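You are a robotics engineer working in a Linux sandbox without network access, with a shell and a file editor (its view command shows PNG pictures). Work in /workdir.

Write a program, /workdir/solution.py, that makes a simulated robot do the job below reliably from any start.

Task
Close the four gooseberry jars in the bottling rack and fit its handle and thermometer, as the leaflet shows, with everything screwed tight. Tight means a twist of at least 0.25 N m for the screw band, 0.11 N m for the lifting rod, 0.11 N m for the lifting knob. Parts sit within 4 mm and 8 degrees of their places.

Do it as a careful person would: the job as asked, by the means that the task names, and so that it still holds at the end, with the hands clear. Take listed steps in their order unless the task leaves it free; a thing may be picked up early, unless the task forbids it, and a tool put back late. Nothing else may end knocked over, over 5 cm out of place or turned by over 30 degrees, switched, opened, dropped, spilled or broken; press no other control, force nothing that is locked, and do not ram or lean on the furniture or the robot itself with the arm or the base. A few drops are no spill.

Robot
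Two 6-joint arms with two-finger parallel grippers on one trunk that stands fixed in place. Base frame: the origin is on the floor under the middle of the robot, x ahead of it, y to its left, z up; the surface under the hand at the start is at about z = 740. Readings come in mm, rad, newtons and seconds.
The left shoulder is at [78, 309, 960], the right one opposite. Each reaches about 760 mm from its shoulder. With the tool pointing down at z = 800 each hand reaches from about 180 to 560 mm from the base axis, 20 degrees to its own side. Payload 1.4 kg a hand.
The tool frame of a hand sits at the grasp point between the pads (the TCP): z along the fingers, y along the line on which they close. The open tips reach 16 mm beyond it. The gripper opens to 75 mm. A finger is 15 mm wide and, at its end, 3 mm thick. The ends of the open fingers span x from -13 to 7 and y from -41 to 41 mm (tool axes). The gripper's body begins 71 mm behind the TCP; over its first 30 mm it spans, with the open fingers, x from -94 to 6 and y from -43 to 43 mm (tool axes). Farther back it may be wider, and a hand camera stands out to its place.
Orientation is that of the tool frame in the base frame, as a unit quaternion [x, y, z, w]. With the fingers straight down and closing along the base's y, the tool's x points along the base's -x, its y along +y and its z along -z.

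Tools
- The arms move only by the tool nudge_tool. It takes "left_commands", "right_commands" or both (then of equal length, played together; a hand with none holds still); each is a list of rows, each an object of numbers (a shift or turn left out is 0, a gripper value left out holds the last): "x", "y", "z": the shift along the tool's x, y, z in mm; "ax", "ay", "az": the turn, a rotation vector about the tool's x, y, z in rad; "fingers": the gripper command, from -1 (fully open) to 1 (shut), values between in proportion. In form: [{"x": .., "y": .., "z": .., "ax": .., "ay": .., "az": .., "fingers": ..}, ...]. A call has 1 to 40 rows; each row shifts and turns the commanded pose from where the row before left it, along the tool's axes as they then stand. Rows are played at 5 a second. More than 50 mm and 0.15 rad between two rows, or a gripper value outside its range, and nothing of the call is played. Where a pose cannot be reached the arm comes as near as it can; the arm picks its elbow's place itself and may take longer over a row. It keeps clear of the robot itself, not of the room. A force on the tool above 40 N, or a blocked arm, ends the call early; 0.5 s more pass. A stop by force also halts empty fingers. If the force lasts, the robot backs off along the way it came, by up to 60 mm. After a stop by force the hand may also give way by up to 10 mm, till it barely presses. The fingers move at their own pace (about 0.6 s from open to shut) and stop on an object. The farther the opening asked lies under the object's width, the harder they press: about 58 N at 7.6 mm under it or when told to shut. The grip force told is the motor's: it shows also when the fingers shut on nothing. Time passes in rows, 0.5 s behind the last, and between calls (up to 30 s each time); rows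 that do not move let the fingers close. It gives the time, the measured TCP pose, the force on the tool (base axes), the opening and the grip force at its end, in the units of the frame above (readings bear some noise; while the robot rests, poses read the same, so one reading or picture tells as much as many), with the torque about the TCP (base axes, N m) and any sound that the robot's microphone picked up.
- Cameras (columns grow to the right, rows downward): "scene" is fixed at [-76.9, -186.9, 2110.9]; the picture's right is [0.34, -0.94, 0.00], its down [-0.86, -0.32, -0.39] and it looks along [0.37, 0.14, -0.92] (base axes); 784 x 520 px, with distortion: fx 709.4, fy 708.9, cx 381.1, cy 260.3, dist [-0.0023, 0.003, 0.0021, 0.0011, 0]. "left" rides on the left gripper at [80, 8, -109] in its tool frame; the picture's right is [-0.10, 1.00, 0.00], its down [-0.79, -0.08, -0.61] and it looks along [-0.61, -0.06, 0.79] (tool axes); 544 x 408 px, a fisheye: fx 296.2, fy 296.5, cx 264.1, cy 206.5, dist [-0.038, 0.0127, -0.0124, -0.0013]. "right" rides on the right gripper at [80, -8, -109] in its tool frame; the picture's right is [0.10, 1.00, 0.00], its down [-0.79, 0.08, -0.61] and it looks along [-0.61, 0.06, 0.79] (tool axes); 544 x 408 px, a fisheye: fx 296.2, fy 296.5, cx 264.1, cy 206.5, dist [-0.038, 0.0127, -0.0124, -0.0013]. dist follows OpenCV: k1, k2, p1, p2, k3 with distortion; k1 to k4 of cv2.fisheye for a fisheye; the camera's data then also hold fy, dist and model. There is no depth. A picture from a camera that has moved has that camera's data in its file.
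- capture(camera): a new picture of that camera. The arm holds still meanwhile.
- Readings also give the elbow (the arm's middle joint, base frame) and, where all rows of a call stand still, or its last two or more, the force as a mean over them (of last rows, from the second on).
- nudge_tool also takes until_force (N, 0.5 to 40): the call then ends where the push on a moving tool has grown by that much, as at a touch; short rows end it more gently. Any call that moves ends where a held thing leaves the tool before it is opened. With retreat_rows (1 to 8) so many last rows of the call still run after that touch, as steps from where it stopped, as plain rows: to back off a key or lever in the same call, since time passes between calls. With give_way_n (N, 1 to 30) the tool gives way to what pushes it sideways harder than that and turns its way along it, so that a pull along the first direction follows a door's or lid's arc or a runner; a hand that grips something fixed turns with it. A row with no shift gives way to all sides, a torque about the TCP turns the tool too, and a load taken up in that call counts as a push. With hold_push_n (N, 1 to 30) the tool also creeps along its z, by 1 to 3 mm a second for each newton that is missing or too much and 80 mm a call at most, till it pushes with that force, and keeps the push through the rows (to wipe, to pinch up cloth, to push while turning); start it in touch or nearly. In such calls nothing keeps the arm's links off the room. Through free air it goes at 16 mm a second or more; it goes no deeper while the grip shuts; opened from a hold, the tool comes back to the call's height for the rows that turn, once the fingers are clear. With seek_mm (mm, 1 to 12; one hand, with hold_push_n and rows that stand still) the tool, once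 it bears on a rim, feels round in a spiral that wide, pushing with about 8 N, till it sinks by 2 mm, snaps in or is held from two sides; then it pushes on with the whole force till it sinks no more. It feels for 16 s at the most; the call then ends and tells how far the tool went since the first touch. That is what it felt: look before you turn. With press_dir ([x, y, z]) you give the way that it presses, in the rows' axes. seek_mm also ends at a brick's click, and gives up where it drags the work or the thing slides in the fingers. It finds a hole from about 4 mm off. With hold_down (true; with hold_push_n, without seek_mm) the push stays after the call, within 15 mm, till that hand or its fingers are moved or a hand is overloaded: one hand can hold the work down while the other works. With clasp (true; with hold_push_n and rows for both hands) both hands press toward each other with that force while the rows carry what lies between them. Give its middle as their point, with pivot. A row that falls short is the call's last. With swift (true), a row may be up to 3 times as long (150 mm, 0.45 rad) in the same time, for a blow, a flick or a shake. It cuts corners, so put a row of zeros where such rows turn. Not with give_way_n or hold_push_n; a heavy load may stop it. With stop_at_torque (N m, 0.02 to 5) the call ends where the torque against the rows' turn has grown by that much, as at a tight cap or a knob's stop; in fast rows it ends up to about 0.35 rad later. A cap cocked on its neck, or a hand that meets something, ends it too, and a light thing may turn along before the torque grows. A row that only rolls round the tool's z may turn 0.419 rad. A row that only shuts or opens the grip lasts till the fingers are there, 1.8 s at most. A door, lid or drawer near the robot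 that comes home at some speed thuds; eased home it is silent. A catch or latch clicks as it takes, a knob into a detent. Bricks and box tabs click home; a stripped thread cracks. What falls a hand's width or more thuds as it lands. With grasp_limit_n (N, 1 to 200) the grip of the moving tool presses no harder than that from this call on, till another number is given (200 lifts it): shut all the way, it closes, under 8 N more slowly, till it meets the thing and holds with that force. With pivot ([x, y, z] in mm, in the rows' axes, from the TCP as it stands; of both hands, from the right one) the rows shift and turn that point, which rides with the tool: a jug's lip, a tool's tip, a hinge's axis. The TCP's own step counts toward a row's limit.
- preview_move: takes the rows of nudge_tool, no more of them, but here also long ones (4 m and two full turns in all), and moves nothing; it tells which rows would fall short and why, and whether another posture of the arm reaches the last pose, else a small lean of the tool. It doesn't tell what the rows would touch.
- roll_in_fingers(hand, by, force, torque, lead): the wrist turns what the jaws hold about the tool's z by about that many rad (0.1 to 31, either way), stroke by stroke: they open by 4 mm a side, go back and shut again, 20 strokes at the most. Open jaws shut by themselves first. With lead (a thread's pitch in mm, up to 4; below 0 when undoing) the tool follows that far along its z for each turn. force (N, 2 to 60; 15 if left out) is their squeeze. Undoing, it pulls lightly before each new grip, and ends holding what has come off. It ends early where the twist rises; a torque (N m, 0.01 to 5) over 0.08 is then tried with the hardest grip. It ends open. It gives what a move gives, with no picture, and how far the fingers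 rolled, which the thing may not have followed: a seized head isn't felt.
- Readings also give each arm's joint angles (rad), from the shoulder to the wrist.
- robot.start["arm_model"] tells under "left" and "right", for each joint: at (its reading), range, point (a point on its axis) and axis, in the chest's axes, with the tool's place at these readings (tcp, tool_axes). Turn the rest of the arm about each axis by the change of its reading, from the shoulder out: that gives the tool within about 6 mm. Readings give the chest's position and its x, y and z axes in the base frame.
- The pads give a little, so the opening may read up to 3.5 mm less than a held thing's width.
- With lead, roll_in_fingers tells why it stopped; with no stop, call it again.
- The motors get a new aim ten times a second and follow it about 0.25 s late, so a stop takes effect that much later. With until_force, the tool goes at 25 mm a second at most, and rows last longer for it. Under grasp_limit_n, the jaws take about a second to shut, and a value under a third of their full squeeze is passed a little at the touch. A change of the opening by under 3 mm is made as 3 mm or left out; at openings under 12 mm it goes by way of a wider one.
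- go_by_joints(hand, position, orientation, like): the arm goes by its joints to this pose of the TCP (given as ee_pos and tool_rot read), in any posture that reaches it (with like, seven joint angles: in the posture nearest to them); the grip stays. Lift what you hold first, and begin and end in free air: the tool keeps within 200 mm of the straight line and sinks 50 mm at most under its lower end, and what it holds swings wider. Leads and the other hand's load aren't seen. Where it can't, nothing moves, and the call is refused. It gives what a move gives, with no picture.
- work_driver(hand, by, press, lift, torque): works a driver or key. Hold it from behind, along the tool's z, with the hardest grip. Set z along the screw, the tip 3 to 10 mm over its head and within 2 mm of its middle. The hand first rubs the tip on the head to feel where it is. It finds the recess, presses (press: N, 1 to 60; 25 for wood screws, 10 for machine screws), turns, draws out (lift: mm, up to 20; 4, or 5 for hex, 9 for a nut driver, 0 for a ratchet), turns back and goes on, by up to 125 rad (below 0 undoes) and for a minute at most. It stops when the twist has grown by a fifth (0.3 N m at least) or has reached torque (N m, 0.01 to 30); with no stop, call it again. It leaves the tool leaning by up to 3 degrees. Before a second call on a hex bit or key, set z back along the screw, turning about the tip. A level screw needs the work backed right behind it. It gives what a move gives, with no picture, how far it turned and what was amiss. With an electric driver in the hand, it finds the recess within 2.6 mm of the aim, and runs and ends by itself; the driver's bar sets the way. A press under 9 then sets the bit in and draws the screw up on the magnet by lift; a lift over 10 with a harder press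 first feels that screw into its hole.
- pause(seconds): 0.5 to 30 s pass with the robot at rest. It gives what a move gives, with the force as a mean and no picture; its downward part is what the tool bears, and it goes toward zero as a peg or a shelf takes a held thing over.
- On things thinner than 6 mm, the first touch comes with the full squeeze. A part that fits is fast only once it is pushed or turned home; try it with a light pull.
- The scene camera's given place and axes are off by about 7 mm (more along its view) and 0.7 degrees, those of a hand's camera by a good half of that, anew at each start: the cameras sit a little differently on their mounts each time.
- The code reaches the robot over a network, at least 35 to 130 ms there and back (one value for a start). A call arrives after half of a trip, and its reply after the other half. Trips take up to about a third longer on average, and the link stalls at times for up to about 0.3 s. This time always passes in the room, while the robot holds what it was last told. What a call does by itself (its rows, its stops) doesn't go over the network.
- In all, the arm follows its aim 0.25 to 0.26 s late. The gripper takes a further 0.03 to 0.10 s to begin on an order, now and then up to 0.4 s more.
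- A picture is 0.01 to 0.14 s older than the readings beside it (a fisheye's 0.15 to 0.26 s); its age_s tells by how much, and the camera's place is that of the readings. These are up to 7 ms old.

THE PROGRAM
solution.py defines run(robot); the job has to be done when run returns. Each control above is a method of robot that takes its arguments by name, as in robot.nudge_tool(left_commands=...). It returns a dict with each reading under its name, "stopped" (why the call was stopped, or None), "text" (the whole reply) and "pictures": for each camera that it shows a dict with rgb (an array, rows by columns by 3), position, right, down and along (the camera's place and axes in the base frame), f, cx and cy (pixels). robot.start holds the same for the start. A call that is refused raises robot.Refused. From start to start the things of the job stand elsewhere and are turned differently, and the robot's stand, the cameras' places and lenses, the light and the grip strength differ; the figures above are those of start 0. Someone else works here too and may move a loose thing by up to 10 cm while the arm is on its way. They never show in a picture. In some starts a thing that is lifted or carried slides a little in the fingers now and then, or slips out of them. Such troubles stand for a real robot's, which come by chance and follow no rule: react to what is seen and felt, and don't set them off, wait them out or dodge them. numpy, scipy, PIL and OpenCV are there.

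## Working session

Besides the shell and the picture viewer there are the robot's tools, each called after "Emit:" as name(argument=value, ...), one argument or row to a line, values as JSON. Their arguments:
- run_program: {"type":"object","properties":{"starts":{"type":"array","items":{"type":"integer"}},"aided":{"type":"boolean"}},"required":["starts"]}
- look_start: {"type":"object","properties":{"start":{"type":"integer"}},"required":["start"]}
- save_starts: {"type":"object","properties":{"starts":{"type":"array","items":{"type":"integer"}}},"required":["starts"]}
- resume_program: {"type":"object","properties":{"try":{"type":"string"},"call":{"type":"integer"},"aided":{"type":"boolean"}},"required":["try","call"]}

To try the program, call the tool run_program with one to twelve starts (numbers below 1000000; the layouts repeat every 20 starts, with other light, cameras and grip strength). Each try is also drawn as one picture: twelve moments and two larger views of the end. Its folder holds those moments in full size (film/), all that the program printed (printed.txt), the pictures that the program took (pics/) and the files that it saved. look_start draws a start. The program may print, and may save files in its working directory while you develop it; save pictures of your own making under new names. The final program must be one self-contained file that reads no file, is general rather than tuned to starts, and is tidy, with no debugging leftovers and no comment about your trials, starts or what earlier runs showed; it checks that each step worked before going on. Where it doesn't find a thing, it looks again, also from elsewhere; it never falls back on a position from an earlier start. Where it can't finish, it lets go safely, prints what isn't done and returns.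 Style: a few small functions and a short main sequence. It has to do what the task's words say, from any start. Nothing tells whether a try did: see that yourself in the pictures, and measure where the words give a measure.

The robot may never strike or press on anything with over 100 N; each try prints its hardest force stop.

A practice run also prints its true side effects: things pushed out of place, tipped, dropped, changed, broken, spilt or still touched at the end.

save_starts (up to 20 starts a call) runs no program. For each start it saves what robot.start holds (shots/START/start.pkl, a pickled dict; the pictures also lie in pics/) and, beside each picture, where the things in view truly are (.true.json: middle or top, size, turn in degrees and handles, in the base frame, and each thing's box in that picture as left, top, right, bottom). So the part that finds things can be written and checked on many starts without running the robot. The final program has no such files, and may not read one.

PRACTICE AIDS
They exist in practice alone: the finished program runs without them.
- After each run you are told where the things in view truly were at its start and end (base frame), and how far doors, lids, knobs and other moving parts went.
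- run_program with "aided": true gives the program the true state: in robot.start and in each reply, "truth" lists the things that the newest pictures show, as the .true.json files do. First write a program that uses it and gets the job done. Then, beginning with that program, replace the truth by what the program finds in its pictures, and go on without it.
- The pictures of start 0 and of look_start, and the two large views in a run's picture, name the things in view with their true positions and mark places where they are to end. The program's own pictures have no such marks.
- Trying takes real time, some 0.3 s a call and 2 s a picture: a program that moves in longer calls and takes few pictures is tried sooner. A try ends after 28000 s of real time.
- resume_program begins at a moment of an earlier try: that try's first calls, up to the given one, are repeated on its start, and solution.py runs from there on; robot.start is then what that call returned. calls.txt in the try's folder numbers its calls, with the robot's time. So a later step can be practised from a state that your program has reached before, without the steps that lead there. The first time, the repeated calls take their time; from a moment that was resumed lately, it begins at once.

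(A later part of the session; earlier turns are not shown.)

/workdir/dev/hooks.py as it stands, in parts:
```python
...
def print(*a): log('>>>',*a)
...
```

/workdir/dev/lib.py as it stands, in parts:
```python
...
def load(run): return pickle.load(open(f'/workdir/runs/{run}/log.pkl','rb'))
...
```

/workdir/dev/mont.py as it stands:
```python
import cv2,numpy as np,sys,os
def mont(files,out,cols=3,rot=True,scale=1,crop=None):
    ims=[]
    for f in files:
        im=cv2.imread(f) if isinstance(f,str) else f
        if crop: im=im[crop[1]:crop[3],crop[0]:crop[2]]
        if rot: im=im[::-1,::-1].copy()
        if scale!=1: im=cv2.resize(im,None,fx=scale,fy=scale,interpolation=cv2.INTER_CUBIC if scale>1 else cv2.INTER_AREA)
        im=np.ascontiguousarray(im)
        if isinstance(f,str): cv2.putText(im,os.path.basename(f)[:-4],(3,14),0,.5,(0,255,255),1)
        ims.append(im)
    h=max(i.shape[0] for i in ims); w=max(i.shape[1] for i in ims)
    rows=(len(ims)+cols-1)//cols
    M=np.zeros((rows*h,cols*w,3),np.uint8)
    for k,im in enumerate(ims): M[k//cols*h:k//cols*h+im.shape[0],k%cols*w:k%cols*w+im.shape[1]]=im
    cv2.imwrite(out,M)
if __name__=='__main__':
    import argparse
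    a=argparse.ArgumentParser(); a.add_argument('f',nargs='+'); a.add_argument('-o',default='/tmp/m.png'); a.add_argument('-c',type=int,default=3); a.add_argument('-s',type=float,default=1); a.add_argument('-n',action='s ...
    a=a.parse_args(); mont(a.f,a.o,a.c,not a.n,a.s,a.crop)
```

```bash
cd /workdir && cat src/h_look.py src/i_work.py src/j_job.py
```

```text
# ---------------------------------------------------------------- keeping track of things

class Missing(Trouble):
    """A part is not where it was thought to be."""


class Scene:
    """The arms, the rack, the loose parts, and the things that stay where they are."""

    def __init__(self, robot):
        self.arms = [Arm(robot, side) for side in ("left", "right")]
        self.rack, self.loose, self.fixed = None, [], []

    @property
    def things(self):
        return self.loose + self.fixed

    def under(self, thing):
        """The fixed things on a part's axis."""
        return [other for other in self.fixed if np.hypot(*(other.place - thing.place)[:2]) < 10]

    def around(self, thing, *spared):
        return [other for other in self.things if other not in (*self.under(thing), thing, *spared)]

    def rack_outline(self, eye):
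        jars = [thing.place for thing in self.fixed if thing.kind is JAR]
        return rack_outline(eye, [np.argmin(np.linalg.norm(carry(self.rack, POCKETS) - jar, axis=1)) for jar in jars])

    def park(self, but=None):
        for arm in self.arms:
            side = np.sign(arm.chain.points[0, 1])
            pose = frame([230, side * 480, TABLE + 230], pointing(side * 20))
            if arm is not but and np.linalg.norm(gap(arm.pose, pose)) > 40:
                travel(self, arm, pose)


def survey(scene, arm):
    """Views of the arm's half of the table, from above all that stands on it."""
    side, views = np.sign(arm.chain.points[0, 1]), []
    scene.park(but=arm)
    for reach, pitch, angle in [(375, 5, a) for a in (40, 13, -13, -40)] + [(260, -10, a) for a in (-48, -15, 20, 55)]:
        place = arm.chain.points[0] + spin(side * angle) @ [reach, 0, 0]
        travel(scene, arm, frame([*place[:2], TABLE + 235], pointing(0.8 * side * angle, pitch)), width=OPEN, rest=1)
        views.append(arm.look())
    return views


def take_stock(scene, views, wanted):
    """Add the wanted parts to the scene, and what they stand in."""
    for thing in find_things(views, scene.rack, wanted, scene.things):
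        scene.loose.append(thing)
        if thing.kind in (RING, THERMOMETER) and thing.pose[2, 3] > BOARD + (6 if thing.kind is RING else -20):
            scene.fixed.append(Thing(PUCK if thing.kind is RING else HOLDER, thing.pose))


def get_bearings(scene):
    """Calibrate both arms on the rack and find all the parts."""
    views, sightings = [], {}
    for arm in scene.arms:
        seen = survey(scene, arm)
        scene.rack = learn_arm(arm, seen, sightings)
        views += seen
    for view in views:
        view.place()
    scene.fixed = [Thing(kind, scene.rack @ frame(place))
                   for kind, place in [(POCKET, pocket) for pocket in POCKETS] + [(TUBE, SLEEVE), (STUD, 0 * UP)]]
    take_stock(scene, views, {kind: kind.count for kind in KINDS})


def stations(scene, arm, place, distances=(185, 220, 270)):
    """Two poses from which the camera sees a place from near by and from different sides."""
    axes = np.array([pointing(bearing(arm, place) + yaw, pitch) for yaw in range(-60, 61, 15) for pitch in range(-10, 51, 10)])
    poses = np.concatenate([aimed(arm, place, axes, distance) for distance in distances])
    sights = (poses @ arm.chain.mount)[:, :3, 3] - place
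    things = [thing for thing in scene.things if thing is not arm.load]
    costs = strain(arm, poses, arm.shape(), things, spare=40) + np.linalg.norm(sights, axis=1) / 40
    apart = np.linalg.norm(unit(sights)[:, None] - unit(sights), axis=2)
    pair = np.unravel_index(np.argmin(costs[:, None] + costs + 12 * np.maximum(0.55 - apart, 0)), apart.shape)
    return sorted(poses[list(pair)], key=lambda pose: np.linalg.norm(gap(arm.pose, pose) * [1, 1, 1, 150, 150, 150]))


def look_closely(scene, arm, place, *distances):
    views = []
    scene.park(but=arm)
    for pose in stations(scene, arm, place, *distances):
        travel(scene, arm, pose, width=None if arm.load else OPEN, rest=1)
        views.append(check_load(arm) if arm.load else arm.look())
    return views


def find_rack(scene, arm):
    """Look for the rack, which may have been moved, and move all that is in it along."""
    views = look_closely(scene, arm, scene.rack[:3, 3], (300, 350, 400))
    fits = []
    for view in views:
        for guess in (scene.rack, frame(rack_guess(view)[1][:3, 3], scene.rack[:3, :3])):
            pose = spot_rack(view, guess, 30, range(-30, 31, 6), outline=scene.rack_outline).pose
            level = frame(view.ground(view.pixels(pose[:3, 3]), TABLE), spin(heading(pose)))
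            fits.append(fit_pose(views, level, scene.rack_outline, [8, 8, 0.3, 0.02, 0.02, 4], (8, 6, 4, 3, 2, 2)))
    best = max(fits, key=lambda fit: fit.count)
    if best.share < 0.5:
        raise Trouble("the rack is not to be seen")
    for thing in scene.things:
        if np.abs(carry(inverse(scene.rack), thing.place)[:2]).max() < 85 and thing is not arm.load:
            thing.pose = best.pose @ inverse(scene.rack) @ thing.pose
    scene.rack = best.pose


def turn_to_flats(views, pose):
    """A jar's pose, turned about its axis to where its six sides show."""
    poses = [pose @ frame(axes=spin(yaw)) for yaw in range(-30, 30, 3)]
    return poses[np.argmax([np.max(slide(views, FLATS, pose)) for pose in poses])]


def refine(views, thing, shift=2.0, tilt=4.0):
    """Fit a part's pose to views; returns how well the last of them shows it."""
    fit = fit_pose(views, thing.pose, thing.kind.outline, [shift] * 3 + [tilt] * 3, (5, 4, 3, 2, 2), thing.kind.middle * UP)
    thing.pose = fit.pose
    return np.max(slide(views[-1:], thing.kind, thing.pose))


def inspect(scene, arm, thing):
    """Look at a loose part from near by and measure its pose; returns the views."""
    views = look_closely(scene, arm, thing.place)
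    score, pose = max(match(views, thing.kind, thing.place, thing.kind.leans), best_match(views, thing.kind, [thing.pose]),
                      key=lambda trial: trial[0])
    if score < 0.1:
        raise Missing(f"the {thing.kind.name} is not where it was")
    thing.pose = turn_to_flats(views, pose) if thing.kind is JAR else pose
    return views


def centred(held, hold):
    """A part's pose in the tool's frame after the fingers have closed on it."""
    grasp = inverse(min(hold.grasps.reshape(-1, 4, 4), key=lambda grasp: -np.trace(held[:3, :3] @ grasp[:3, :3])))
    tilt = np.arctan2(np.cross(grasp[:3, 2], held[:3, 2])[1], grasp[:3, 2] @ held[:3, 2])
    point = carry(held, hold.height * UP) * [1, 0, 1] + hold.pad * [0, 1, 0]
    return frame(point, turn([0, tilt, 0]) @ grasp[:3, :3]) @ frame(-hold.height * UP)


def check_load(arm):
    """Feel and see whether the part is still in the fingers, and how it sits there; returns the view, with the part masked."""
    thing, view = arm.load, arm.look()
    if abs(arm.width - arm.hold.width) > 3.5:
        raise Missing(f"the {thing.kind.name} has slipped out of the fingers")
    own = copy.copy(view)
    own.pose = arm.chain.true_mount()
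    pivot = arm.hold.height * UP
    starts = [arm.held @ frame(pivot)]
    starts += [nudged(starts[0], np.r_[shift, 0, np.radians(tilt), 0]) for shift in -np.outer([0, 4], arm.held[:3, 2]) for tilt in (-10, 0, 10)][1:]
    fits = [fit_pose([own], start @ frame(-pivot), thing.kind.outline, [1, 0.4, 1, 0.7, 3, 0.7], (6, 4, 3, 2, 2), pivot) for start in starts]
    best = max(fits, key=lambda fit: fit.share)
    arm.held = (best if best.share > 1.2 * fits[0].share else fits[0]).pose
    thing.pose = arm.pose @ arm.held
    hide(view, carry(thing.pose, thing.kind.hull), 2)
    return view


def rack_stands(scene, view):
    """Whether a view shows the rack where it is thought to be."""
    fit = fit_pose([view], scene.rack, scene.rack_outline, [2, 2, 0.7, 0.1, 0.1, 0.5], (5, 4, 3, 2, 2))
    return fit.share > 0.55


def aim_at(scene, view, seat):
    """Correct a seat's pose by what the view shows of the things that the part goes on."""
    base = seat.base
    if base.kind in (POCKET, STUD, TUBE):
        fit = fit_pose([view], scene.rack, scene.rack_outline, [1.5, 1.5, 0.7, 0.1, 0.1, 0.3], (5, 4, 3, 2, 2))
        pose = fit.pose @ inverse(scene.rack) @ base.pose
    else:
        fit = fit_pose([view], base.pose, base.kind.outline, [1, 1, 0.4, 0.1, 0.1, 0.1], (5, 4, 3, 2, 2), base.kind.middle * UP)
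        pose = fit.pose
    return shifted(seat.pose, pose[:3, 3] - base.pose[:3, 3]) if fit.share > 0.3 else seat.pose


# ---------------------------------------------------------------- handling the parts

class Fitting:
    """How a part goes on its base: the height of its foot when let go, how far it sinks in on the way there,
    how much farther it is screwed, and the twist at which the screwing ends."""

    def __init__(self, base, height, depth, thread=0, twist=0):
        self.base, self.height, self.depth, self.thread, self.twist = base, height, depth, thread, twist


FITTINGS = {JAR: Fitting(POCKET, 8, 20), RING: Fitting(JAR, 70, 3), LID: Fitting(JAR, 65, 8), BAND: Fitting(JAR, 64, 12, 6, 0.45),
            THERMOMETER: Fitting(TUBE, 8, 42), ROD: Fitting(STUD, 27, 6.3, 8, 0.2), KNOB: Fitting(ROD, 115, 6, 6, 0.2)}
TRIES = [(0, 0), (1.4, 0), (-1.4, 0), (0, 1.3), (0, -1.3), (2.8, 0), (-2.8, 0), (1.6, 1.5), (-1.6, -1.5), (1.6, -1.5), (-1.6, 1.5)]


class Seat:
    """The place where a part belongs."""

    def __init__(self, kind, base):
        self.kind, self.base, self.fitting = kind, base, FITTINGS[kind]

    @property
    def pose(self):
        return self.base.pose @ frame(self.fitting.height * UP)


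def hover(thing, hold):
    """How far over a grasp the fingertips are clear of the part."""
    return max(thing.top - carry(thing.pose, hold.height * UP)[2] + 15, 25)


def approach(arm, goal):
    """Bring the open fingers down round a part."""
    arm.glide(over(goal, 19), step=12)
    arm.lower(over(goal, [12, 5.5, 0]))
    arm.settle(goal, 1.5, 3)


def reach_for(scene, arm, thing, hold, grasp, views):
    """Go over a part, make sure that it is still there, and lower the fingers round it."""
    scene.park(but=arm)
    travel(scene, arm, over(thing.pose @ grasp, hover(thing, hold)), width=hold.opening, rest=1)
    if refine([view for view in views if view.chain is arm.chain] + [arm.look()], thing, tilt=2.0) < -0.02:
        raise Missing(f"the {thing.kind.name} has been moved")
    goal = thing.pose @ grasp
    approach(arm, over(goal, 3) if hold is WALL else goal)
    if hold is WALL:
        arm.glide(over(goal, -2), step=4)


def take(scene, leg, thing, views):
    arm, hold = leg.arm, leg.hold
    reach_for(scene, arm, thing, hold, leg.grasp, views)
    arm.grip(0, grasp_limit_n=hold.force)
    if abs(arm.width - hold.width) > 2.5:
        let_go(arm, hold)
        raise Trouble(f"the fingers did not get the {thing.kind.name}")
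    arm.load, arm.hold, arm.held = thing, hold, centred(inverse(arm.pose) @ thing.pose, hold)
    arm.glide(over(arm.pose, 38 if thing.kind is THERMOMETER else 14), step=8)
    arm.glide(reachable(arm, shifted(arm.pose, 12 * UP)), rest=1)
    check_load(arm)


def let_go(arm, hold):
    """Open the fingers and draw them up clear of the part."""
    arm.follow([arm.pose], width=11 if hold is WALL else hold.opening, rest=2)
    arm.load = None
    arm.glide(over(arm.pose, 12), step=8)
    arm.glide(reachable(arm, over(arm.pose, 35)), step=15, width=OPEN if hold is WALL else None, rest=1)


def carry_over(scene, arm, end, height):
    """Bring the held part to that height over a pose; returns how it is to be turned there."""
    spins = frame(axes=np.array([spin(yaw) for yaw in arm.hold.yaws]))
    goals = end @ spins @ inverse(arm.held)
    costs = strain(arm, goals, hand_shape(arm.hold.opening), scene.around(Thing(arm.load.kind, end), arm.load), FITTINGS[arm.load.kind].depth + 8)
    if costs.min() == np.inf:
        raise Trouble(f"the {arm.load.kind.name} cannot be put down as it is held")
    travel(scene, arm, shifted(goals[costs.argmin()], height * UP), rest=1)
    return spins[costs.argmin()]


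def press(arm, goal, height):
    """Lower the hand softly toward a height over a goal; returns the height that it has got to."""
    arm.glide(shifted(goal, height * UP), step=4, rest=1)
    return arm.pose[2, 3] - goal[2, 3]


def push_home(arm, goal, depth):
    """Lower a part into its seat; where it stops on the rim, lift it and try a little to the side."""
    level = spin(heading(goal))
    for offset in TRIES:
        aim = shifted(goal, level @ [*offset, 0])
        arm.glide(shifted(aim, (depth + (17 if offset == TRIES[0] else 11)) * UP), step=12, rest=1)
        arm.lower(shifted(aim, np.outer(depth + np.array([10, 4] if offset == TRIES[0] else [4]), UP)))
        if (depth < 12 or press(arm, aim, depth - 7) < depth - 3.5) and press(arm, aim, -2) < max(2.5, min(depth / 2, 4)):
            return
        arm.glide(shifted(arm.pose, (aim[2, 3] + depth + 5 - arm.pose[2, 3]) * UP), step=8)
    raise Trouble(f"the {arm.load.kind.name} does not go in")


def put_in(scene, arm, seat):
    thing, depth = arm.load, seat.fitting.depth
    height = max(depth + 32, max(other.top for other in scene.fixed if other.kind in (POCKET, JAR, LID)) + 12 - seat.pose[2, 3])
    turned, view = carry_over(scene, arm, seat.pose, height), check_load(arm)
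    if not rack_stands(scene, view):
        find_rack(scene, arm)
        turned, view = carry_over(scene, arm, seat.pose, height), check_load(arm)
    goal = aim_at(scene, view, seat) @ turned @ inverse(arm.held)
    if thing.kind is RING:
        goal = shifted(goal, depth * UP)
        depth = 0
    push_home(arm, goal, depth)
    thing.pose = seat.pose
    let_go(arm, arm.hold)


def put_down(scene, arm, end):
    """Stand the held part on the table or on a board."""
    thing = arm.load
    turned = carry_over(scene, arm, end, 30)
    check_load(arm)
    goal = end @ turned @ inverse(arm.held)
    arm.lower(shifted(goal, np.outer([18, 7], UP)))
    for height in (-4, -8, -13):
        if press(arm, goal, height) > height + 2.5:
            break
    thing.pose = arm.pose @ arm.held
    let_go(arm, arm.hold)


def landing_leg(scene, ring):
    """A short way for a ring, along the flats of the fingers, from its puck to a free place on the board."""
    start, legs = frame(ring.pose[:3, 3]), []
    middle = np.mean([thing.place for thing in scene.fixed if thing.kind in (PUCK, HOLDER)], 0)
    takes = {arm: strains(scene, arm, ACROSS, start, ring, 25) for arm in scene.arms}
    for way in compass(12, 15):
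        end = shifted(start, 52 * way)
        room = min(other.covers(end[:3, 3] - 6 * UP) for other in scene.around(ring))
        cost = np.linalg.norm(end[:3, 3] - middle) / 30 + max(30 - room, 0) / 2 + np.where(np.abs(ACROSS.grasps[..., :3, 1] @ way) < 0.05, 0, np.inf)
        legs += [Leg(arm, ACROSS, end, takes[arm] + cost + strains(scene, arm, ACROSS, shifted(end, 6 * UP), ring, 25), np.zeros(takes[arm].shape))
                 for arm in scene.arms if room > 18 and takes[arm].min() < np.inf]
    return cheapest(legs)


def hop(scene, ring, views):
    """Lift a ring just over the boss of its puck and slide it off: in free air it would creep out of the fingers."""
    leg = landing_leg(scene, ring)
    arm, way = leg.arm, leg.end[:3, 3] - ring.pose[:3, 3]
    reach_for(scene, arm, ring, ACROSS, leg.grasp, views)
    start = arm.pose
    arm.grip(41, grasp_limit_n=200)
    arm.follow(shifted(start, np.array([share * way + height * UP for share, height in ((0, 9), (0.5, 8), (1, 5))])))
    ring.pose = shifted(leg.end, -12 * UP)
    let_go(arm, ACROSS)


def widest_stroke(scene, thing, pose):
    """An arm and its tool poses for a long, easy, clockwise turn of a part."""
    hold, best = HOLDS[thing.kind][0], (np.inf,)
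    for arm in scene.arms:
        costs = worst = strains(scene, arm, hold, pose, thing, 12)
        for count in range(2, 26):
            worst = np.maximum(worst, np.roll(costs, count - 1, 1))
            pitch, first = np.unravel_index(worst.argmin(), worst.shape)
            if worst.min() + 40 / count < best[0]:
                best = worst.min() + 40 / count, arm, pose @ hold.grasps[pitch, first - np.arange(count)]
    if best[0] == np.inf:
        raise Trouble(f"no hand can turn the {thing.kind.name}")
    return best[1:]


def stroke(arm, poses, hold, twist):
    """Grip, turn till the twist has grown by that much, and go back open; returns the angle turned and whether it has."""
    arm.settle(poses[0], 1.5, 2)
    arm.grip(0, grasp_limit_n=200)
    if abs(arm.width - hold.width) > 3.5:
        let_go(arm, hold)
        raise Missing("the part to be screwed is not between the fingers")
    stopped = not arm.follow(shifted(poses[1:], (arm.pose[2, 3] - poses[0, 2, 3] - 2) * UP), stop_at_torque=twist)
    reached = np.argmin([np.linalg.norm(gap(arm.pose, pose)[3:]) for pose in poses])
    arm.follow([arm.pose], width=hold.opening - 4, rest=1)
    arm.follow(poses[reached::-1])
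    return reached * hold.yaws[1], stopped


def tighten(scene, thing, seat):
    """Screw a part down till two strokes in a row end at its twist."""
    hold = HOLDS[thing.kind][0]
    end = shifted(thing.pose, -seat.fitting.thread * UP)
    arm, poses = widest_stroke(scene, thing, end)
    scene.park(but=arm)
    travel(scene, arm, over(poses[0], hover(thing, hold) + seat.fitting.thread), width=hold.opening)
    approach(arm, poses[0])
    total, stops = 0, 0
    while stops < 2 and total < (1500 if thing.kind is BAND else 3600):
        angle, stopped = stroke(arm, poses, hold, seat.fitting.twist)
        total, stops = total + angle + 5, stops + 1 if stopped else 0
    thing.pose = end
    let_go(arm, hold)
    if stops < 2:
        raise Trouble(f"the {thing.kind.name} does not get tight")
    return arm


def check_seated(arm, thing):
    """Look whether a part sits where it was put."""
    seen = Thing(thing.kind, thing.pose)
    score = refine([arm.look()], seen, 1.5, 3.0)
    if score < 0 or np.linalg.norm(seen.place - thing.place) > 3.5 or lean(seen.pose) > 6:
        raise Trouble(f"the {thing.kind.name} does not sit right")


def on_puck(scene, thing):
    return thing.kind is RING and any(other.kind is PUCK for other in scene.under(thing))


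def nearer_arm(scene, thing):
    return min(scene.arms, key=lambda arm: np.linalg.norm(thing.place - arm.chain.points[0]))


def bring(scene, thing, seat):
    """Take a part one step nearer to its seat; True once it is in."""
    leg = landing_leg(scene, thing) if on_puck(scene, thing) else direct_leg(scene, thing, thing.pose, seat)
    views = inspect(scene, leg.arm if leg.cost < np.inf else nearer_arm(scene, thing), thing)
    if on_puck(scene, thing):
        hop(scene, thing, views)
        return False
    leg = direct = direct_leg(scene, thing, thing.pose, seat)
    if direct.cost == np.inf:
        leg = cheapest([direct] + relay_leg(scene, thing, seat))
    if leg.cost == np.inf:
        raise Trouble(f"no hand can take the {thing.kind.name}")
    take(scene, leg, thing, views)
    if leg is not direct:
        put_down(scene, leg.arm, leg.end)
        return False
    put_in(scene, leg.arm, seat)
    check_seated(leg.arm, thing)
    return True


# ---------------------------------------------------------------- the job

def search_again(scene, kind):
    """Look over the table for the parts of a kind that are unaccounted for."""
    views = [view for arm in scene.arms for view in survey(scene, arm)]
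    known = sum(thing.kind is kind for thing in scene.things)
    take_stock(scene, views, {other: kind.count - known if other is kind else 0 for other in KINDS})


def easiest(scene, seat):
    """The loose part that is best brought to a seat."""
    if not any(thing.kind is seat.kind for thing in scene.loose):
        search_again(scene, seat.kind)
    things = [thing for thing in scene.loose if thing.kind is seat.kind]
    if not things:
        raise Trouble(f"no {seat.kind.name} is to be seen")
    return min(things, key=lambda thing: min(direct_leg(scene, thing, thing.pose, seat).cost, 99))


def free_hands(scene):
    """Stand what a hand still holds on the table."""
    for arm in scene.arms:
        if arm.load and abs(arm.width - arm.hold.width) < 3.5:
            spots = free_spots(scene, arm.load, arm.pose[:3, 3], 240, 20, 50)
            put_down(scene, arm, frame(min(spots, key=lambda spot: np.linalg.norm(spot - arm.chain.points[0]))))
        arm.load = None


def install(scene, seat):
    """Fetch a part, fit it and screw it tight; what goes wrong is tried again."""
    thing = None
    for _ in range(8):
        try:
            thing = thing or easiest(scene, seat)
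            if bring(scene, thing, seat):
                if seat.fitting.twist:
                    check_seated(tighten(scene, thing, seat), thing)
                scene.loose.remove(thing)
                scene.fixed.append(thing)
                return
        except Trouble as trouble:
            print(f"Trying again: {trouble}.")
            free_hands(scene)
            if isinstance(trouble, Missing):
                scene.loose.remove(thing)
                thing = None
    raise Trouble(f"a {seat.kind.name} could not be fitted")


def run(robot):
    scene = Scene(robot)
    try:
        get_bearings(scene)
        for kind in KINDS:
            for base in [thing for thing in scene.fixed if thing.kind is FITTINGS[kind].base]:
                install(scene, Seat(kind, base))
        print("All done.")
    except (Trouble, robot.Refused) as trouble:
        print(f"Not finished: {trouble}.")
    scene.park()
```

```bash
cd /workdir && cat build.py dev/hooks.py dev/tap.py dev/lib.py dev/sub.py; cat dev/py; ls; ls runs | tail -30; du -sh runs; df -h . | tail -1
```

```text
"""build.py [dev]: concatenate src/*.py into solution.py (dev: with the tracing hooks)."""
import glob,sys
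text=''.join(open(f).read() for f in sorted(glob.glob('/workdir/src/[a-y]_*.py')))
if len(sys.argv)>1:
    text+='\n\n'+open('/workdir/dev/tap.py').read()+'\n'+open('/workdir/dev/hooks.py').read()
    for f in sys.argv[2:]: text+='\n'+open(f).read()
open('/workdir/solution.py','w').write(text);print(len(text.split('\n')),'lines')
# ---- development tracing
import os,re,traceback,io
cv2.setNumThreads(1)
np.set_printoptions(precision=1,suppress=True,linewidth=200)
TAP=None;SCENE=None;LASTFIT=[]
START=int(re.search(r'start(\d+)',os.getcwd()).group(1)) if 'start' in os.getcwd() else -1
TRACE=open('trace.txt','w') if START>=0 else None
def log(*a): _print(f'{TAP.n:4d} {TAP.clock:5.0f}',*a,flush=True,file=TRACE)
import builtins;_print=builtins.print
def print(*a): log('>>>',*a)
def dg(a,b): g=gap(a,b);return f'{g[:3]}{np.degrees(g[3:])}'
def hook(f):
    name=f.__name__.rstrip('_');orig=globals()[name];globals()[name]=lambda *a,**k:f(orig,*a,**k)
_look=Arm.look
def _look2(self):
    v=_look(self);v.n=TAP.n
    TAP.put(dict(kind='view',side=self.side,pose=v.pose,tool=v.tool,angles=v.angles,width=float(self.width),errors=self.chain.errors,mount=self.chain.true_mount(),tag=traceback.extract_stack()[-2].name))
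    return v
Arm.look=_look2
_send=Arm.send
def _send2(self,rows,**o):
    r=_send(self,rows,**o);t=self.reply['text']
    extra=[l for l in t.split('\n') if 'sound' in l]
    if extra or not r and 'torque grew' not in t: log('   !',self.side,self.reply['stopped'],extra,[l[:150] for l in t.split('\n') if 'reach' in l],self.pose[:3,3])
    return r
Arm.send=_send2
def note(what,**k): TAP.put(dict(kind='note',what=what,**k))
def truth(kind,place):
    l=[t for t in TAP.truth or [] if kind.name in t['name'] and np.hypot(*(np.array(t['centre'][:2])-place[:2]))<30]
    return ' '.join(f"truth{t['centre']}{t['foot_top_z'][0]} y{t['yaw']} t{t['tilt']}" for t in l)
@hook
def fit_pose_(o,*a,**k):
    f=o(*a,**k);LASTFIT.append(f);del LASTFIT[:-10];return f
@hook
def get_bearings_(o,s):
    o(s);log('rack',s.rack[:2,3],round(heading(s.rack),1),'cpu',round(time.process_time()),' '.join(f'{t.kind.name[:3]}({t.place[0]:.0f},{t.place[1]:.0f},{lean(t.pose):.0f})' for t in s.loose))
@hook
def inspect_(o,s,arm,t):
    p=t.place;n=TAP.n
    try: V=o(s,arm,t)
    except Trouble: note('inspect',part=t.kind.name,pose=t.pose,ok=False);raise
    note('inspect',part=t.kind.name,pose=t.pose,ok=True,views=[v.n for v in V])
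    log('inspect',t.kind.name,arm.side[0],t.pose[:3,3],f'lean {lean(t.pose):.1f} yaw {wrapped(heading(t.pose),60):.0f} moved',t.place-p,f'score {np.max(slide(V,t.kind,t.pose)):.2f}',truth(t.kind,t.place));return V
@hook
def refine_(o,V,t,*a,**k):
    p=t.pose@frame(t.kind.middle*UP);r=o(V,t,*a,**k);note('refine',part=t.kind.name,pose=t.pose,views=[v.n for v in V],by=traceback.extract_stack()[-3].name,score=r)
    log('  refine',dg(p,t.pose@frame(t.kind.middle*UP)),f'score {r:.2f} share {LASTFIT[-1].share:.2f}',truth(t.kind,t.place));return r
@hook
def reach_for_(o,s,arm,t,hold,grasp,V):
    o(s,arm,t,hold,grasp,V);log('  at',arm.side[0],f'pitch {180-lean(grasp):.0f}',dg(t.pose@grasp,arm.pose),'F',arm.force)
@hook
def check_load_(o,arm):
    P=frame(arm.hold.height*UP);h=arm.held
    try: v=o(arm)
    except Trouble: log('  load lost w',arm.width);raise
    note('load',part=arm.load.kind.name,pose=arm.load.pose,views=[v.n],held=arm.held)
    log('  load w',arm.width,'pad',carry(arm.held,arm.hold.height*UP),dg(h@P,arm.held@P),'shares',np.array([100*f.share for f in LASTFIT[-6:]]).astype(int));return v
@hook
def aim_at_(o,s,v,seat):
    r=o(s,v,seat);note('aim',part=seat.base.kind.name,pose=shifted(seat.base.pose,r[:3,3]-seat.pose[:3,3]),views=[v.n]);log('  aim',seat.pose[:3,3],r[:3,3]-seat.pose[:3,3],f'share {LASTFIT[-1].share:.2f}');return r
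@hook
def press_(o,arm,goal,h):
    m=gap(goal,arm.pose)[:3];r=o(arm,goal,h);log(f'   press {h:.0f} from',m,'to',gap(goal,arm.pose)[:3],'F',arm.force,'w',arm.width);return r
STROKES=[]
@hook
def stroke_(o,arm,poses,hold,tw):
    f=arm.follow;info=[]
    def follow(p,**k):
        z=arm.pose[2,3];r=f(p,**k)
        if 'stop_at_torque' in k: info.append(f'{arm.pose[2,3]-z:.1f}/{float(arm.torque[2]):.2f}')
        return r
    arm.follow=follow
    try: r=o(arm,poses,hold,tw)
    finally: del arm.follow
    STROKES.append(f"{r[0]:.0f}{'S' if r[1] else ''}:{info[0]}");return r
@hook
def tighten_(o,*a):
    del STROKES[:]
    try: return o(*a)
    finally: log('  strokes',' '.join(STROKES))
@hook
def widest_stroke_(o,*a):
    r=o(*a);log('  stroke',r[0].side[0],f'pitch {180-lean(r[1][0]):.0f} n {len(r[1])}');return r
@hook
def rack_stands_(o,s,v):
    r=o(s,v);f=LASTFIT[-1];log('  rack',dg(s.rack,f.pose),f'share {f.share:.2f} count {f.count:.0f}');return r
@hook
def find_rack_(o,s,arm):
    p=s.rack;o(s,arm);log('  RACK found',dg(p,s.rack),[round(f.share,2) for f in LASTFIT[-4:]])
class Pick(pickle.Pickler):
    def persistent_id(s,x):
        if x is TAP: return 'tap'
        if isinstance(x,Kind): return 'kind:'+x.name
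def state(s): return dict(rack=s.rack,loose=[(t.kind.name,t.pose) for t in s.loose],fixed=[(t.kind.name,t.pose) for t in s.fixed],arms={a.side:dict(errors=a.chain.errors,seat=a.chain.seat,sag=a.sag,way=a.way,slack=a.slack,aim=a.aim) for a in s.arms})
@hook
def install_(o,s,seat):
    note('state',part=seat.kind.name,**state(s));log('==',seat.kind.name,'cpu',round(time.process_time()))
    if seat.kind.name in SKIP.get(START,SKIP.get(None,())): return
    try: o(s,seat)
    except Trouble as e:
        log('FAILED',e)
        if not GO_ON: raise
SKIP={};GO_ON=True
@hook
def run_(o,robot):
    global TAP
    TAP=Tap(robot);o(TAP);log('end cpu',round(time.process_time()))
def restore(robot,run,n):
    """scene as it was at the state note of an earlier try"""
    global TAP
    L=readlog(run);d=[d for d in L if d['kind']=='note' and d['what']=='state' and d['n']==n][0]
    class R:
        start=L[0]['reply'];Refused=robot.Refused
        def __getattr__(s,k): return getattr(robot,k)
    TAP=Tap(R());s=Scene(TAP);K={k.name:k for k in globals().values() if isinstance(k,Kind)}
    s.rack=d['rack'];s.loose=[Thing(K[k],p) for k,p in d['loose']];s.fixed=[Thing(K[k],p) for k,p in d['fixed']]
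    r=TAP.pause(seconds=.5)
    for a in s.arms:
        e=d['arms'][a.side];a.note(r);a.chain.errors=e['errors'];a.chain.seat=e['seat'];a.sag,a.way,a.slack,a.aim=e['sag'],e['way'],e['slack'],e['aim']
    return s
# development-only recorder: wraps the robot and logs every call without the pixels
import pickle,time
class Tap:
    def __init__(s,robot):
        s._r=robot;s.start=robot.start;s.Refused=robot.Refused;s.f=open('log.pkl','wb');s.n=0;s.truth=robot.start.get('truth');s.clock=robot.start.get('clock',0)
        s.put(dict(kind='start',reply=s.strip(robot.start)))
    def strip(s,r):
        r=dict(r)
        if r.get('pictures'): r['pictures']={c:{k:v for k,v in p.items() if k!='rgb'} for c,p in r['pictures'].items()}
        return r
    def put(s,d): d['n']=s.n;pickle.dump(d,s.f);s.f.flush()
    def __getattr__(s,name):
        def call(**kw):
            r=getattr(s._r,name)(**kw);s.n+=1
            if r.get('truth'): s.truth=r['truth']
            s.clock=r.get('clock',s.clock)
            s.put(dict(kind=name,args=kw,reply=s.strip(r)));return r
        return call
def readlog(run):
    f=open(f'/workdir/runs/{run}/log.pkl','rb');L=[]
    while True:
        try: L.append(pickle.load(f))
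        except Exception: return L
import os
os.environ.setdefault('OMP_NUM_THREADS','1');os.environ.setdefault('OPENBLAS_NUM_THREADS','1')
import glob,pickle,sys,json,time
for _f in sorted(glob.glob('/workdir/src/[a-y]_*.py')): exec(compile(open(_f).read(),_f,'exec'))
cv2.setNumThreads(1)
np.set_printoptions(precision=2,suppress=True,linewidth=200)
from mont import mont
from tap import Tap,readlog
def load(run): return pickle.load(open(f'/workdir/runs/{run}/log.pkl','rb'))
_look=Arm.look
def _look2(self):
    v=_look(self)
    if isinstance(self.robot,Tap):
        v.n=self.robot.n
        self.robot.put(dict(kind='view',side=self.side,pose=v.pose,tool=v.tool,angles=v.angles,width=float(self.width),errors=self.chain.errors,mount=self.chain.true_mount(),tag=getattr(self.robot,'tag','') if 'tag' in self.robot.__dict__ else ''))
    return v
Arm.look=_look2
def picfiles(run):
    return [f for f in sorted(glob.glob(f'/workdir/runs/{run}/pics/*.png'),key=lambda f:int(os.path.basename(f).split('_')[0])) if not os.path.basename(f).startswith('000')]
def views(run,L=None,only=None):
    L=L or readlog(run);out=[];files=picfiles(run);k=-1;CH={h:Chain(L[0]['reply'],h) for h in('left','right')}
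    ncap=sum(d['kind']=='capture' for d in L);files=files[len(files)-ncap:]
    for i,d in enumerate(L):
        if d['kind']=='capture': k+=1;c=d
        if d['kind']=='view' and (only is None or only(d)):
            p=dict(c['reply']['pictures'][d['side']]);assert d['side'] in files[k],(files[k],d['side'])
            p['rgb']=cv2.imread(files[k])[...,::-1]
            v=View(p,CH[d['side']],d['angles']);v.__dict__.update({k:d[k] for k in('pose','tool','angles','width','errors','tag','n','side','mount')});v.file=files[k];v.raw=p['rgb'];v.truth=c['reply'].get('truth');hide_hand(v,v.width);out.append(v)
    return out
def resumed(robot,run,upto=10**9):
    L=readlog(run);now=robot.start;print('resume keys',[k for k in now if not k.startswith(('left','right'))])
    robot=Tap(robot);robot.start=L[0]['reply'];A={h:Arm(robot,h) for h in('left','right')}
    robot.f.seek(0);robot.f.truncate();robot.put(L[0])
    for d in L:
        if d['n']>upto: break
        if d['kind']=='view': A[d['side']].chain.errors=d['errors']
    r=robot.pause(seconds=.5)
    for a in A.values(): a.note(r);a.aim=a.read
    return robot,A,L
class Zoom:
    """upright pinhole crop of a view about a 3D point; half = half width in mm at the point"""
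    def __init__(s,v,point,half=45,size=560,gamma=1,up=UP):
        point=np.asarray(point,float);z=unit(point-v.eye);x=np.cross(z,up)
        if np.linalg.norm(x)<.15: x=-v.pose[:3,0]-z*(z@-v.pose[:3,0])
        x=unit(x);y=np.cross(z,x);s.R=np.c_[x,y,z];s.eye=v.eye;s.f=size/2/half*np.linalg.norm(point-v.eye);s.c=size/2;s.v=v
        g=np.stack(np.meshgrid(np.arange(size),np.arange(size)),-1)
        px=v.pixels(s.eye+s.rays(g)*100)
        im=cv2.remap(np.ascontiguousarray(v.raw),np.float32(px),None,cv2.INTER_CUBIC)
        if gamma!=1: im=np.uint8(255*(im/255.)**gamma)
        s.im=np.ascontiguousarray(im[...,::-1])
    def rays(s,g):
        g=np.asarray(g,float);return unit(np.concatenate([(g-s.c)/s.f,np.ones(g.shape[:-1]+(1,))],-1))@s.R.T
    def px(s,P):
        l=(np.asarray(P,float)-s.eye)@s.R;return l[...,:2]/l[...,2:]*s.f+s.c
    def dots(s,P,col=(0,0,255),r=1):
        for p in s.px(np.reshape(P,(-1,3))):
            if np.abs(p).max()<5000: cv2.circle(s.im,tuple(np.round(p*16).astype(int).tolist()),int(r*16),col,-1,cv2.LINE_AA,4)
        return s
    def ring(s,pose,r,z,col=(0,0,255),n=36): return s.dots(carry(pose,compass(n)*r+z*UP),col)
    def text(s,t): cv2.putText(s.im,str(t),(3,14),0,.5,(0,0,255),1);return s
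def show(zs,cols=3,out='/tmp/m.png'): mont([z.im if hasattr(z,'im') else z for z in zs],out,cols,False)
def tri(eyes,rays):
    A=sum(np.eye(3)-np.outer(r,r) for r in rays);b=sum((np.eye(3)-np.outer(r,r))@e for e,r in zip(eyes,rays));P=np.linalg.solve(A,b)
    return P,[np.linalg.norm(np.cross(P-e,r)) for e,r in zip(eyes,rays)]
def drawn(v,kind,T,half=40,size=400,gamma=1,centre=None,reach=2):
    z=Zoom(v,carry(T,[0,0,kind.stack[:,1:].mean() if centre is None else centre]),half,size,gamma)
    e=kind.outline(carry(inverse(T),v.eye));e,px,n,w=find_edges(v,T,e,reach);p0=v.pixels(carry(T,e.points));ok=(w>.3)&(np.abs(((px-p0)*n).sum(1))<.8)
    z.dots(carry(T,e.points[ok]),(255,0,0),1.3).dots(carry(T,e.points[~ok]),(0,0,255),1.3);return z
KD={k.name:k for k in KINDS+(POCKET,TUBE,STUD,FLATS)}
def notes(run,what=None,part=None,L=None):
    return [d for d in L or readlog(run) if d['kind']=='note' and (what is None or d['what']==what) and (part is None or d.get('part')==part)]
def viewmap(run,L=None,ns=None):
    return {v.n:v for v in views(run,L,None if ns is None else (lambda d:d['n'] in ns))}
def track(run,side,L=None):
    """list of (n, rows, aim poses, read pose, reply, args) per nudge of that arm"""
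    L=L or readlog(run);rd=lambda r:frame(r[side+'_ee_pos'],Rotation.from_quat(r[side+'_tool_rot']).as_matrix());aim=rd(L[0]['reply']);out=[]
    for d in L:
        if d['kind']=='nudge_tool' and side+'_commands' in d['args']:
            aims=[aim]
            for row in d['args'][side+'_commands']:
                s=[row.get(k,0) for k in ROW_KEYS];aim=aim@frame(s[:3],turn(s[3:]));aims.append(aim)
            r=d['reply'];out.append((d['n'],np.array(aims),rd(r),r,d['args']))
            if r['stopped'] or 'out of reach' in r['text']: aim=rd(r)
    return out
def sub(p,*pairs):
    s=open('/workdir/'+p).read()
    for a,b in zip(pairs[::2],pairs[1::2]):
        assert a in s,(p,a)
        s=s.replace(a,b)
    open('/workdir/'+p,'w').write(s)
def cut(p,a,b,new):
    s=open('/workdir/'+p).read();i=s.index(a);j=s.index(b,i) if b else len(s)
    open('/workdir/'+p,'w').write(s[:i]+new+s[j:])
#!/bin/bash
cd /workdir/dev; PYTHONPATH=$PYTHONPATH:/workdir/dev exec python "$@"
build.py
dev
pics
runs
shots
solution.py
src
start0
038_start9
039_start8
040_start8
041_start24
041_start29
041_start33
041_start38
042_start24
042_start29
042_start38
043_start24
043_start29
043_start33
043_start38
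044_start24
044_start29
044_start33
044_start38
045_start24
045_start29
045_start33
045_start38
046_start24
046_start29
046_start33
047_start24
047_start29
047_start33
047_start38
048_start24
2.2G	runs
/dev/vda        252G  3.8G   78G   5% /
```

```bash
cd /workdir && cat dev/det.py; ls runs | grep -E '^03[34]' | tr '\n' ' '; ls runs/033_start0; ls shots/0; python -c "
import json;d=json.load(open('shots/0/pics/000_scene.true.json'));print(json.dumps(d)[:900])"; ls /tmp/*.py /tmp/*.pkl 2>/dev/null | tr '\n' ' '; nproc; free -g | head -2
```

```text
import sys;sys.path.insert(0,'/workdir/dev')
from data import *
for k in map(int,sys.argv[1:]):
    V,rack,T,M,C=dataset(k);t0=time.time()
    th=find_things(V,rack,{kd:kd.count for kd in KINDS},[]);out=[]
    for kd in KINDS:
        l=[t for t in th if t.kind is kd];out.append(f"{kd.name[:4]}{len(l)} {100*min(t.score for t in l):.0f}>{100*(l[0].rivals+[0])[0]:.0f}")
    miss=[(t['name'],t['centre'],t['tilt']) for t in T[1:] if not any(x.kind.name in t['name'] and np.linalg.norm(carry(x.pose,t['size'][2]/2*UP)-carry(M,t['centre']))<6 for x in th)]
    err=[]
    for t in T[1:]:
        x=min(th,key=lambda x:np.linalg.norm(x.place-carry(M,t['centre'])))
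        if abs(lean(x.pose)-t['tilt'])>5: err.append(f"{x.kind.name}:{t['tilt']}/{lean(x.pose):.0f}")
    print(k,' '.join(out),miss,*err,'knob',th[-1].place.round(),round(lean(th[-1].pose)),round(time.time()-t0),flush=True)
    pickle.dump([(t.kind.name,t.pose) for t in th],open(f'/workdir/dev/cache/things{k}.pkl','wb'))
    z=[drawn(nearest_views(V,t.place,1)[0],t.kind,t.pose,45,150) for t in th if t.kind in(KNOB,JAR)]
    show(z,5,f'/tmp/d{k}.png')
033_start0 033_start1 033_start2 033_start3 033_start4 033_start5 033_start6 033_start7 033_start8 033_start9 034_start10 034_start11 034_start12 034_start13 034_start14 034_start15 034_start16 034_start17 034_start18 034_start19 calls.txt
film
film.png
log.pkl
pics
printed.txt
solution.py
pics
start.pkl
{"time_s": 0.0, "things": [{"name": "bottling rack", "centre": [437.0, -76.0, 765.0], "size": [176.0, 180.0, 50.0], "yaw": -94.0, "tilt": 0, "foot_top_z": [740.0, 790.0], "box": [362, 240, 461, 338]}, {"name": "gooseberry jar", "centre": [324.0, -470.0, 776.0], "size": [52.0, 60.0, 73.0], "yaw": 68.0, "tilt": 0, "foot_top_z": [740.0, 813.0], "box": [572, 386, 609, 422]}, {"name": "rubber ring", "centre": [285.0, 85.0, 764.0], "size": [44.0, 44.0, 4.0], "yaw": -90.0, "tilt": 0, "foot_top_z": [762.0, 765.0], "box": [302, 313, 324, 336]}, {"name": "glass lid", "centre": [255.0, 27.0, 752.0], "size": [43.0, 43.0, 22.0], "yaw": 80.0, "tilt": 5, "foot_top_z": [739.0, 765.0], "box": [323, 339, 345, 361]}, {"name": "gooseberry jar", "centre": [611.0, -277.0, 776.0], "size": [52.0, 60.0, 73.0], "yaw": 149.0, "tilt": 0, "foot_top_z": [740.0, 813.0], "box": [526, 225, 549, 260]}, {"name": "rubber r
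/tmp/a.py /tmp/b.py /tmp/ba.py /tmp/ba0.pkl /tmp/ba1.pkl /tmp/ba10.pkl /tmp/ba11.pkl /tmp/ba12.pkl /tmp/ba13.pkl /tmp/ba14.pkl /tmp/ba15.pkl /tmp/ba16.pkl /tmp/ba18.pkl /tmp/ba19.pkl /tmp/ba2.pkl /tmp/ba2.py /tmp/ba3.pkl /tmp/ba3.py /tmp/ba4.pkl /tmp/ba5.pkl /tmp/ba6.pkl /tmp/ba7.pkl /tmp/ba8.pkl /tmp/ba9.pkl /tmp/cand0.pkl /tmp/cand1.pkl /tmp/cand10.pkl /tmp/cand11.pkl /tmp/cand12.pkl /tmp/cand13.pkl /tmp/cand14.pkl /tmp/cand15.pkl /tmp/cand16.pkl /tmp/cand18.pkl /tmp/cand19.pkl /tmp/cand2.pkl /tmp/cand3.pkl /tmp/cand4.pkl /tmp/cand5.pkl /tmp/cand6.pkl /tmp/cand7.pkl /tmp/cand8.pkl /tmp/cand9.pkl /tmp/cfg.py /tmp/det.py /tmp/e.py /tmp/exp.py /tmp/fing.pkl /tmp/fing.py /tmp/fing2.py /tmp/fingfit.pkl /tmp/m.py /tmp/ringexp.py /tmp/t.py 2
               total        used        free      shared  buff/cache   available
Mem:               3           0           3           0           0           3
```

```bash
cd /workdir && cat dev/data.py; ls dev/cache | tr '\n' ' '; python -c "
import json
for k in (0,):
  d=json.load(open(f'shots/{k}/pics/000_scene.true.json'))
  for t in d['things']: print(t['name'],t['centre'],t['tilt'],t['foot_top_z'])"
```

```text
from lib import *
class FakeRobot:
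    def __init__(s,start): s.start=start
def runname(k): return sorted(glob.glob(f'/workdir/runs/03[345]_start{k}'))[-1].split('/')[-1]
def dataset(k):
    run=runname(k);V=views(run);C={v.side:v.chain for v in V};cache=f'/workdir/dev/cache/cal{k}.pkl'
    if os.path.exists(cache):
        rack,par=pickle.load(open(cache,'rb'))
        for h in C: C[h].seat,C[h].errors=par[h]
    else:
        S={}
        for h,c in C.items():
            class A:
                chain=c;side=h;todo=[v for v in V if v.side==h and v.tag=='cal']
                def swing(s,*a,**k): return bool(s.todo)
                def look(s): v=s.todo.pop(0);v.place();return v
            rack=learn_arm(A(),[v for v in V if v.side==h and v.tag=='survey'],S)
        print(k,'sightings',[len(s) for s in S.values()]);pickle.dump((rack,{h:(c.seat,c.errors) for h,c in C.items()}),open(cache,'wb'))
    for v in V:
        v.place();v.free=np.uint8(np.hypot(*(np.indices(v.free.shape)[::-1]-v.centre[:,None,None]))<.98*v.focal[0]);hide_hand(v,v.width)
    T=json.load(open(f'/workdir/shots/{k%20}/pics/000_scene.true.json'))['things']
    tr=[t for t in T if 'rack' in t['name']][0]
    M=rack@inverse(frame([*tr['centre'][:2],TABLE],spin(tr['yaw']+90)))
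    return V,rack,T,M,C
def plane(v,z,step=2,near=(450,0),half=(300,650)):
    g=table_grid(step*8,z,near,half);px=np.float32(v.pixels(g));n=((g.shape[1]-1)*8+1,(g.shape[0]-1)*8+1)
    m=np.float32(np.stack(np.meshgrid(np.arange(n[0])/8,np.arange(n[1])/8),-1));px=cv2.remap(px,m,None,cv2.INTER_LINEAR)
    return cv2.remap(v.rgb,px,None,cv2.INTER_LINEAR),cv2.remap(v.free,px,None,cv2.INTER_NEAREST)
def best(V,P,n,r=30):
    c=[v for v in V if v.shows(v.pixels(P+np.r_[compass(6)*r,[[0,0,0]]])).all()]
    return sorted(c,key=lambda v:np.linalg.norm(v.eye-P))[:n]
def generatrix(v,T,rs,zs):
    out=compass(48);R,Z=np.meshgrid(rs,zs);P=R[...,None,None]*out+Z[...,None,None]*UP
    px=v.pixels(carry(T,P));t=unit(v.pixels(carry(T,P+.2*np.cross(UP,out)))-px);n=t[...,::-1]*[1,-1]
    s=np.linalg.norm(v.colours(px+.5*n)-v.colours(px-.5*n),axis=-1);return (np.tanh(s/15)*v.shows(px)).mean(-1)
def showgen(G,rs,zs,k=12):
    im=cv2.applyColorMap(np.uint8(255*(G-G.min())/np.ptp(G)),cv2.COLORMAP_TURBO)[::-1];st=rs[1]-rs[0]
    im=cv2.resize(im,None,fx=k*st,fy=k*st,interpolation=cv2.INTER_CUBIC)
    for r in range(0,40,5): x=int((r-rs[0]+st/2)*k);cv2.line(im,(x,0),(x,2000),(0,0,0),1);cv2.putText(im,str(r),(x,10),0,.4,(255,255,255))
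    for z in range(-5,150,5): y=int((zs[-1]-z+st/2)*k);cv2.line(im,(0,y),(2000,y),(0,0,0),1);cv2.putText(im,str(z),(0,y),0,.4,(255,255,255))
    return im
cal0.pkl cal1.pkl cal10.pkl cal11.pkl cal12.pkl cal13.pkl cal14.pkl cal15.pkl cal16.pkl cal18.pkl cal19.pkl cal2.pkl cal3.pkl cal4.pkl cal5.pkl cal6.pkl cal7.pkl cal8.pkl cal9.pkl things0.pkl things1.pkl things10.pkl things11.pkl things12.pkl things13.pkl things14.pkl things15.pkl things16.pkl things18.pkl things19.pkl things2.pkl things3.pkl things4.pkl things5.pkl things6.pkl things7.pkl things8.pkl things9.pkl bottling rack [437.0, -76.0, 765.0] 0 [740.0, 790.0]
gooseberry jar [324.0, -470.0, 776.0] 0 [740.0, 813.0]
rubber ring [285.0, 85.0, 764.0] 0 [762.0, 765.0]
glass lid [255.0, 27.0, 752.0] 5 [739.0, 765.0]
gooseberry jar [611.0, -277.0, 776.0] 0 [740.0, 813.0]
rubber ring [360.0, 85.0, 764.0] 0 [762.0, 765.0]
glass lid [360.0, 160.0, 761.0] 0 [750.0, 772.0]
gooseberry jar [527.0, -476.0, 776.0] 0 [740.0, 813.0]
rubber ring [435.0, 85.0, 764.0] 0 [762.0, 765.0]
glass lid [435.0, 160.0, 761.0] 0 [750.0, 772.0]
gooseberry jar [249.0, -190.0, 776.0] 0 [740.0, 813.0]
rubber ring [510.0, 85.0, 764.0] 0 [762.0, 765.0]
glass lid [380.0, 293.0, 752.0] 5 [738.0, 765.0]
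bottling thermometer [510.0, 235.0, 821.0] 0 [750.0, 893.0]
screw band [257.0, -346.0, 760.0] 0 [750.0, 771.0]
screw band [360.0, -383.0, 760.0] 0 [750.0, 771.0]
```

```bash
cd /workdir && sed -n '/^VAR/,$p' runs/047_start24/solution.py | head -70; echo ----; tail -45 runs/047_start24/solution.py
```

```text
----
def run_(o,robot):
    global TAP
    TAP=Tap(robot);o(TAP);log('end cpu',round(time.process_time()))
def restore(robot,run,n):
    """scene as it was at the state note of an earlier try"""
    global TAP
    L=readlog(run);d=[d for d in L if d['kind']=='note' and d['what']=='state' and d['n']==n][0]
    class R:
        start=L[0]['reply'];Refused=robot.Refused
        def __getattr__(s,k): return getattr(robot,k)
    TAP=Tap(R());s=Scene(TAP);K={k.name:k for k in globals().values() if isinstance(k,Kind)}
    s.rack=d['rack'];s.loose=[Thing(K[k],p) for k,p in d['loose']];s.fixed=[Thing(K[k],p) for k,p in d['fixed']]
    r=TAP.pause(seconds=.5)
    for a in s.arms:
        e=d['arms'][a.side];a.note(r);a.chain.errors=e['errors'];a.chain.seat=e['seat'];a.sag,a.way,a.slack,a.aim=e['sag'],e['way'],e['slack'],e['aim']
    return s

def run(robot):
    global TAP
    TAP=Tap(robot);s=Scene(TAP);get_bearings(s);note('state',part='x',**state(s))
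    rings=sorted([t for t in s.loose if t.kind is RING],key=lambda t:abs(t.place[0]-430))
    width,lim,depth,steps=PARAMS[START]
    ACROSS.__init__(2,43.9,9,53,range(-10, 41, 5),pad=(-1,0,depth))
    for ring in rings:
      for attempt in range(2):
       try:
        leg=landing_leg(s,ring);arm=leg.arm
        V=inspect(s,arm,ring);z=ring.pose[2,3];ring.pose=frame([*ring.pose[:2,3],762]);home=ring.pose.copy();leg=landing_leg(s,ring);arm=leg.arm
        s.park(but=arm);travel(s,arm,over(home@leg.grasp,25),width=53,rest=1);refine(V+[arm.look()],ring);home=frame([*ring.pose[:2,3],762])
        approach(arm,home@leg.grasp);arm.settle(home@leg.grasp,1.0,3)
        start,way=arm.pose,(leg.end[:3,3]-home[:3,3])*[1,1,0]
        arm.grip(width,grasp_limit_n=lim);w=arm.width;g=arm.squeeze;d0=(inverse(arm.pose)@[*home[:2,3],763.8,1])[:3]
        P=shifted(start,np.array([min(a,np.linalg.norm(way))*unit(way)+h*UP for a,h in steps]))
        ok=arm.follow(P)
        w2=arm.width;g2=arm.squeeze;end=arm.pose[:3,3]-start[:3,3]
        def tr(): return min([t for t in TAP.truth if 'ring' in t['name'] and not any(o is not ring and np.hypot(*(np.array(t['centre'][:2])-o.place[:2]))<12 for o in rings)] or [dict(centre=[0,0,0],tilt=0)],key=lambda t:np.hypot(*(np.array(t['centre'][:2])-leg.end[:2,3])))
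        if not ok: arm.follow(P[-1:])
        w3=arm.width;g3=arm.squeeze
        let_go(arm,ACROSS);arm.look();t=tr()
        log(f'HOP {arm.side[0]} pitch {180-lean(leg.grasp):.0f} z {z:.1f} d {d0} w {w} g {g} -> {w2} g {g2} -> {w3} g {g3} way {way[:2]} hand {end} ring {np.array(t["centre"])-home[:3,3]} tilt {t["tilt"]}')
        if np.linalg.norm(np.array(t['centre'])-home[:3,3])>5: ring.pose=frame(t['centre']);break
       except Trouble as e: log('T',e)

A=[(0,20),(45,18),(99,3)];C=[(0,22),(27,21),(99,18),(99,3)]
PARAMS={24:(41.2,200,4,A),29:(41.2,200,4,C),38:(41.2,200,4,A),33:(41.2,200,4,C)}
```

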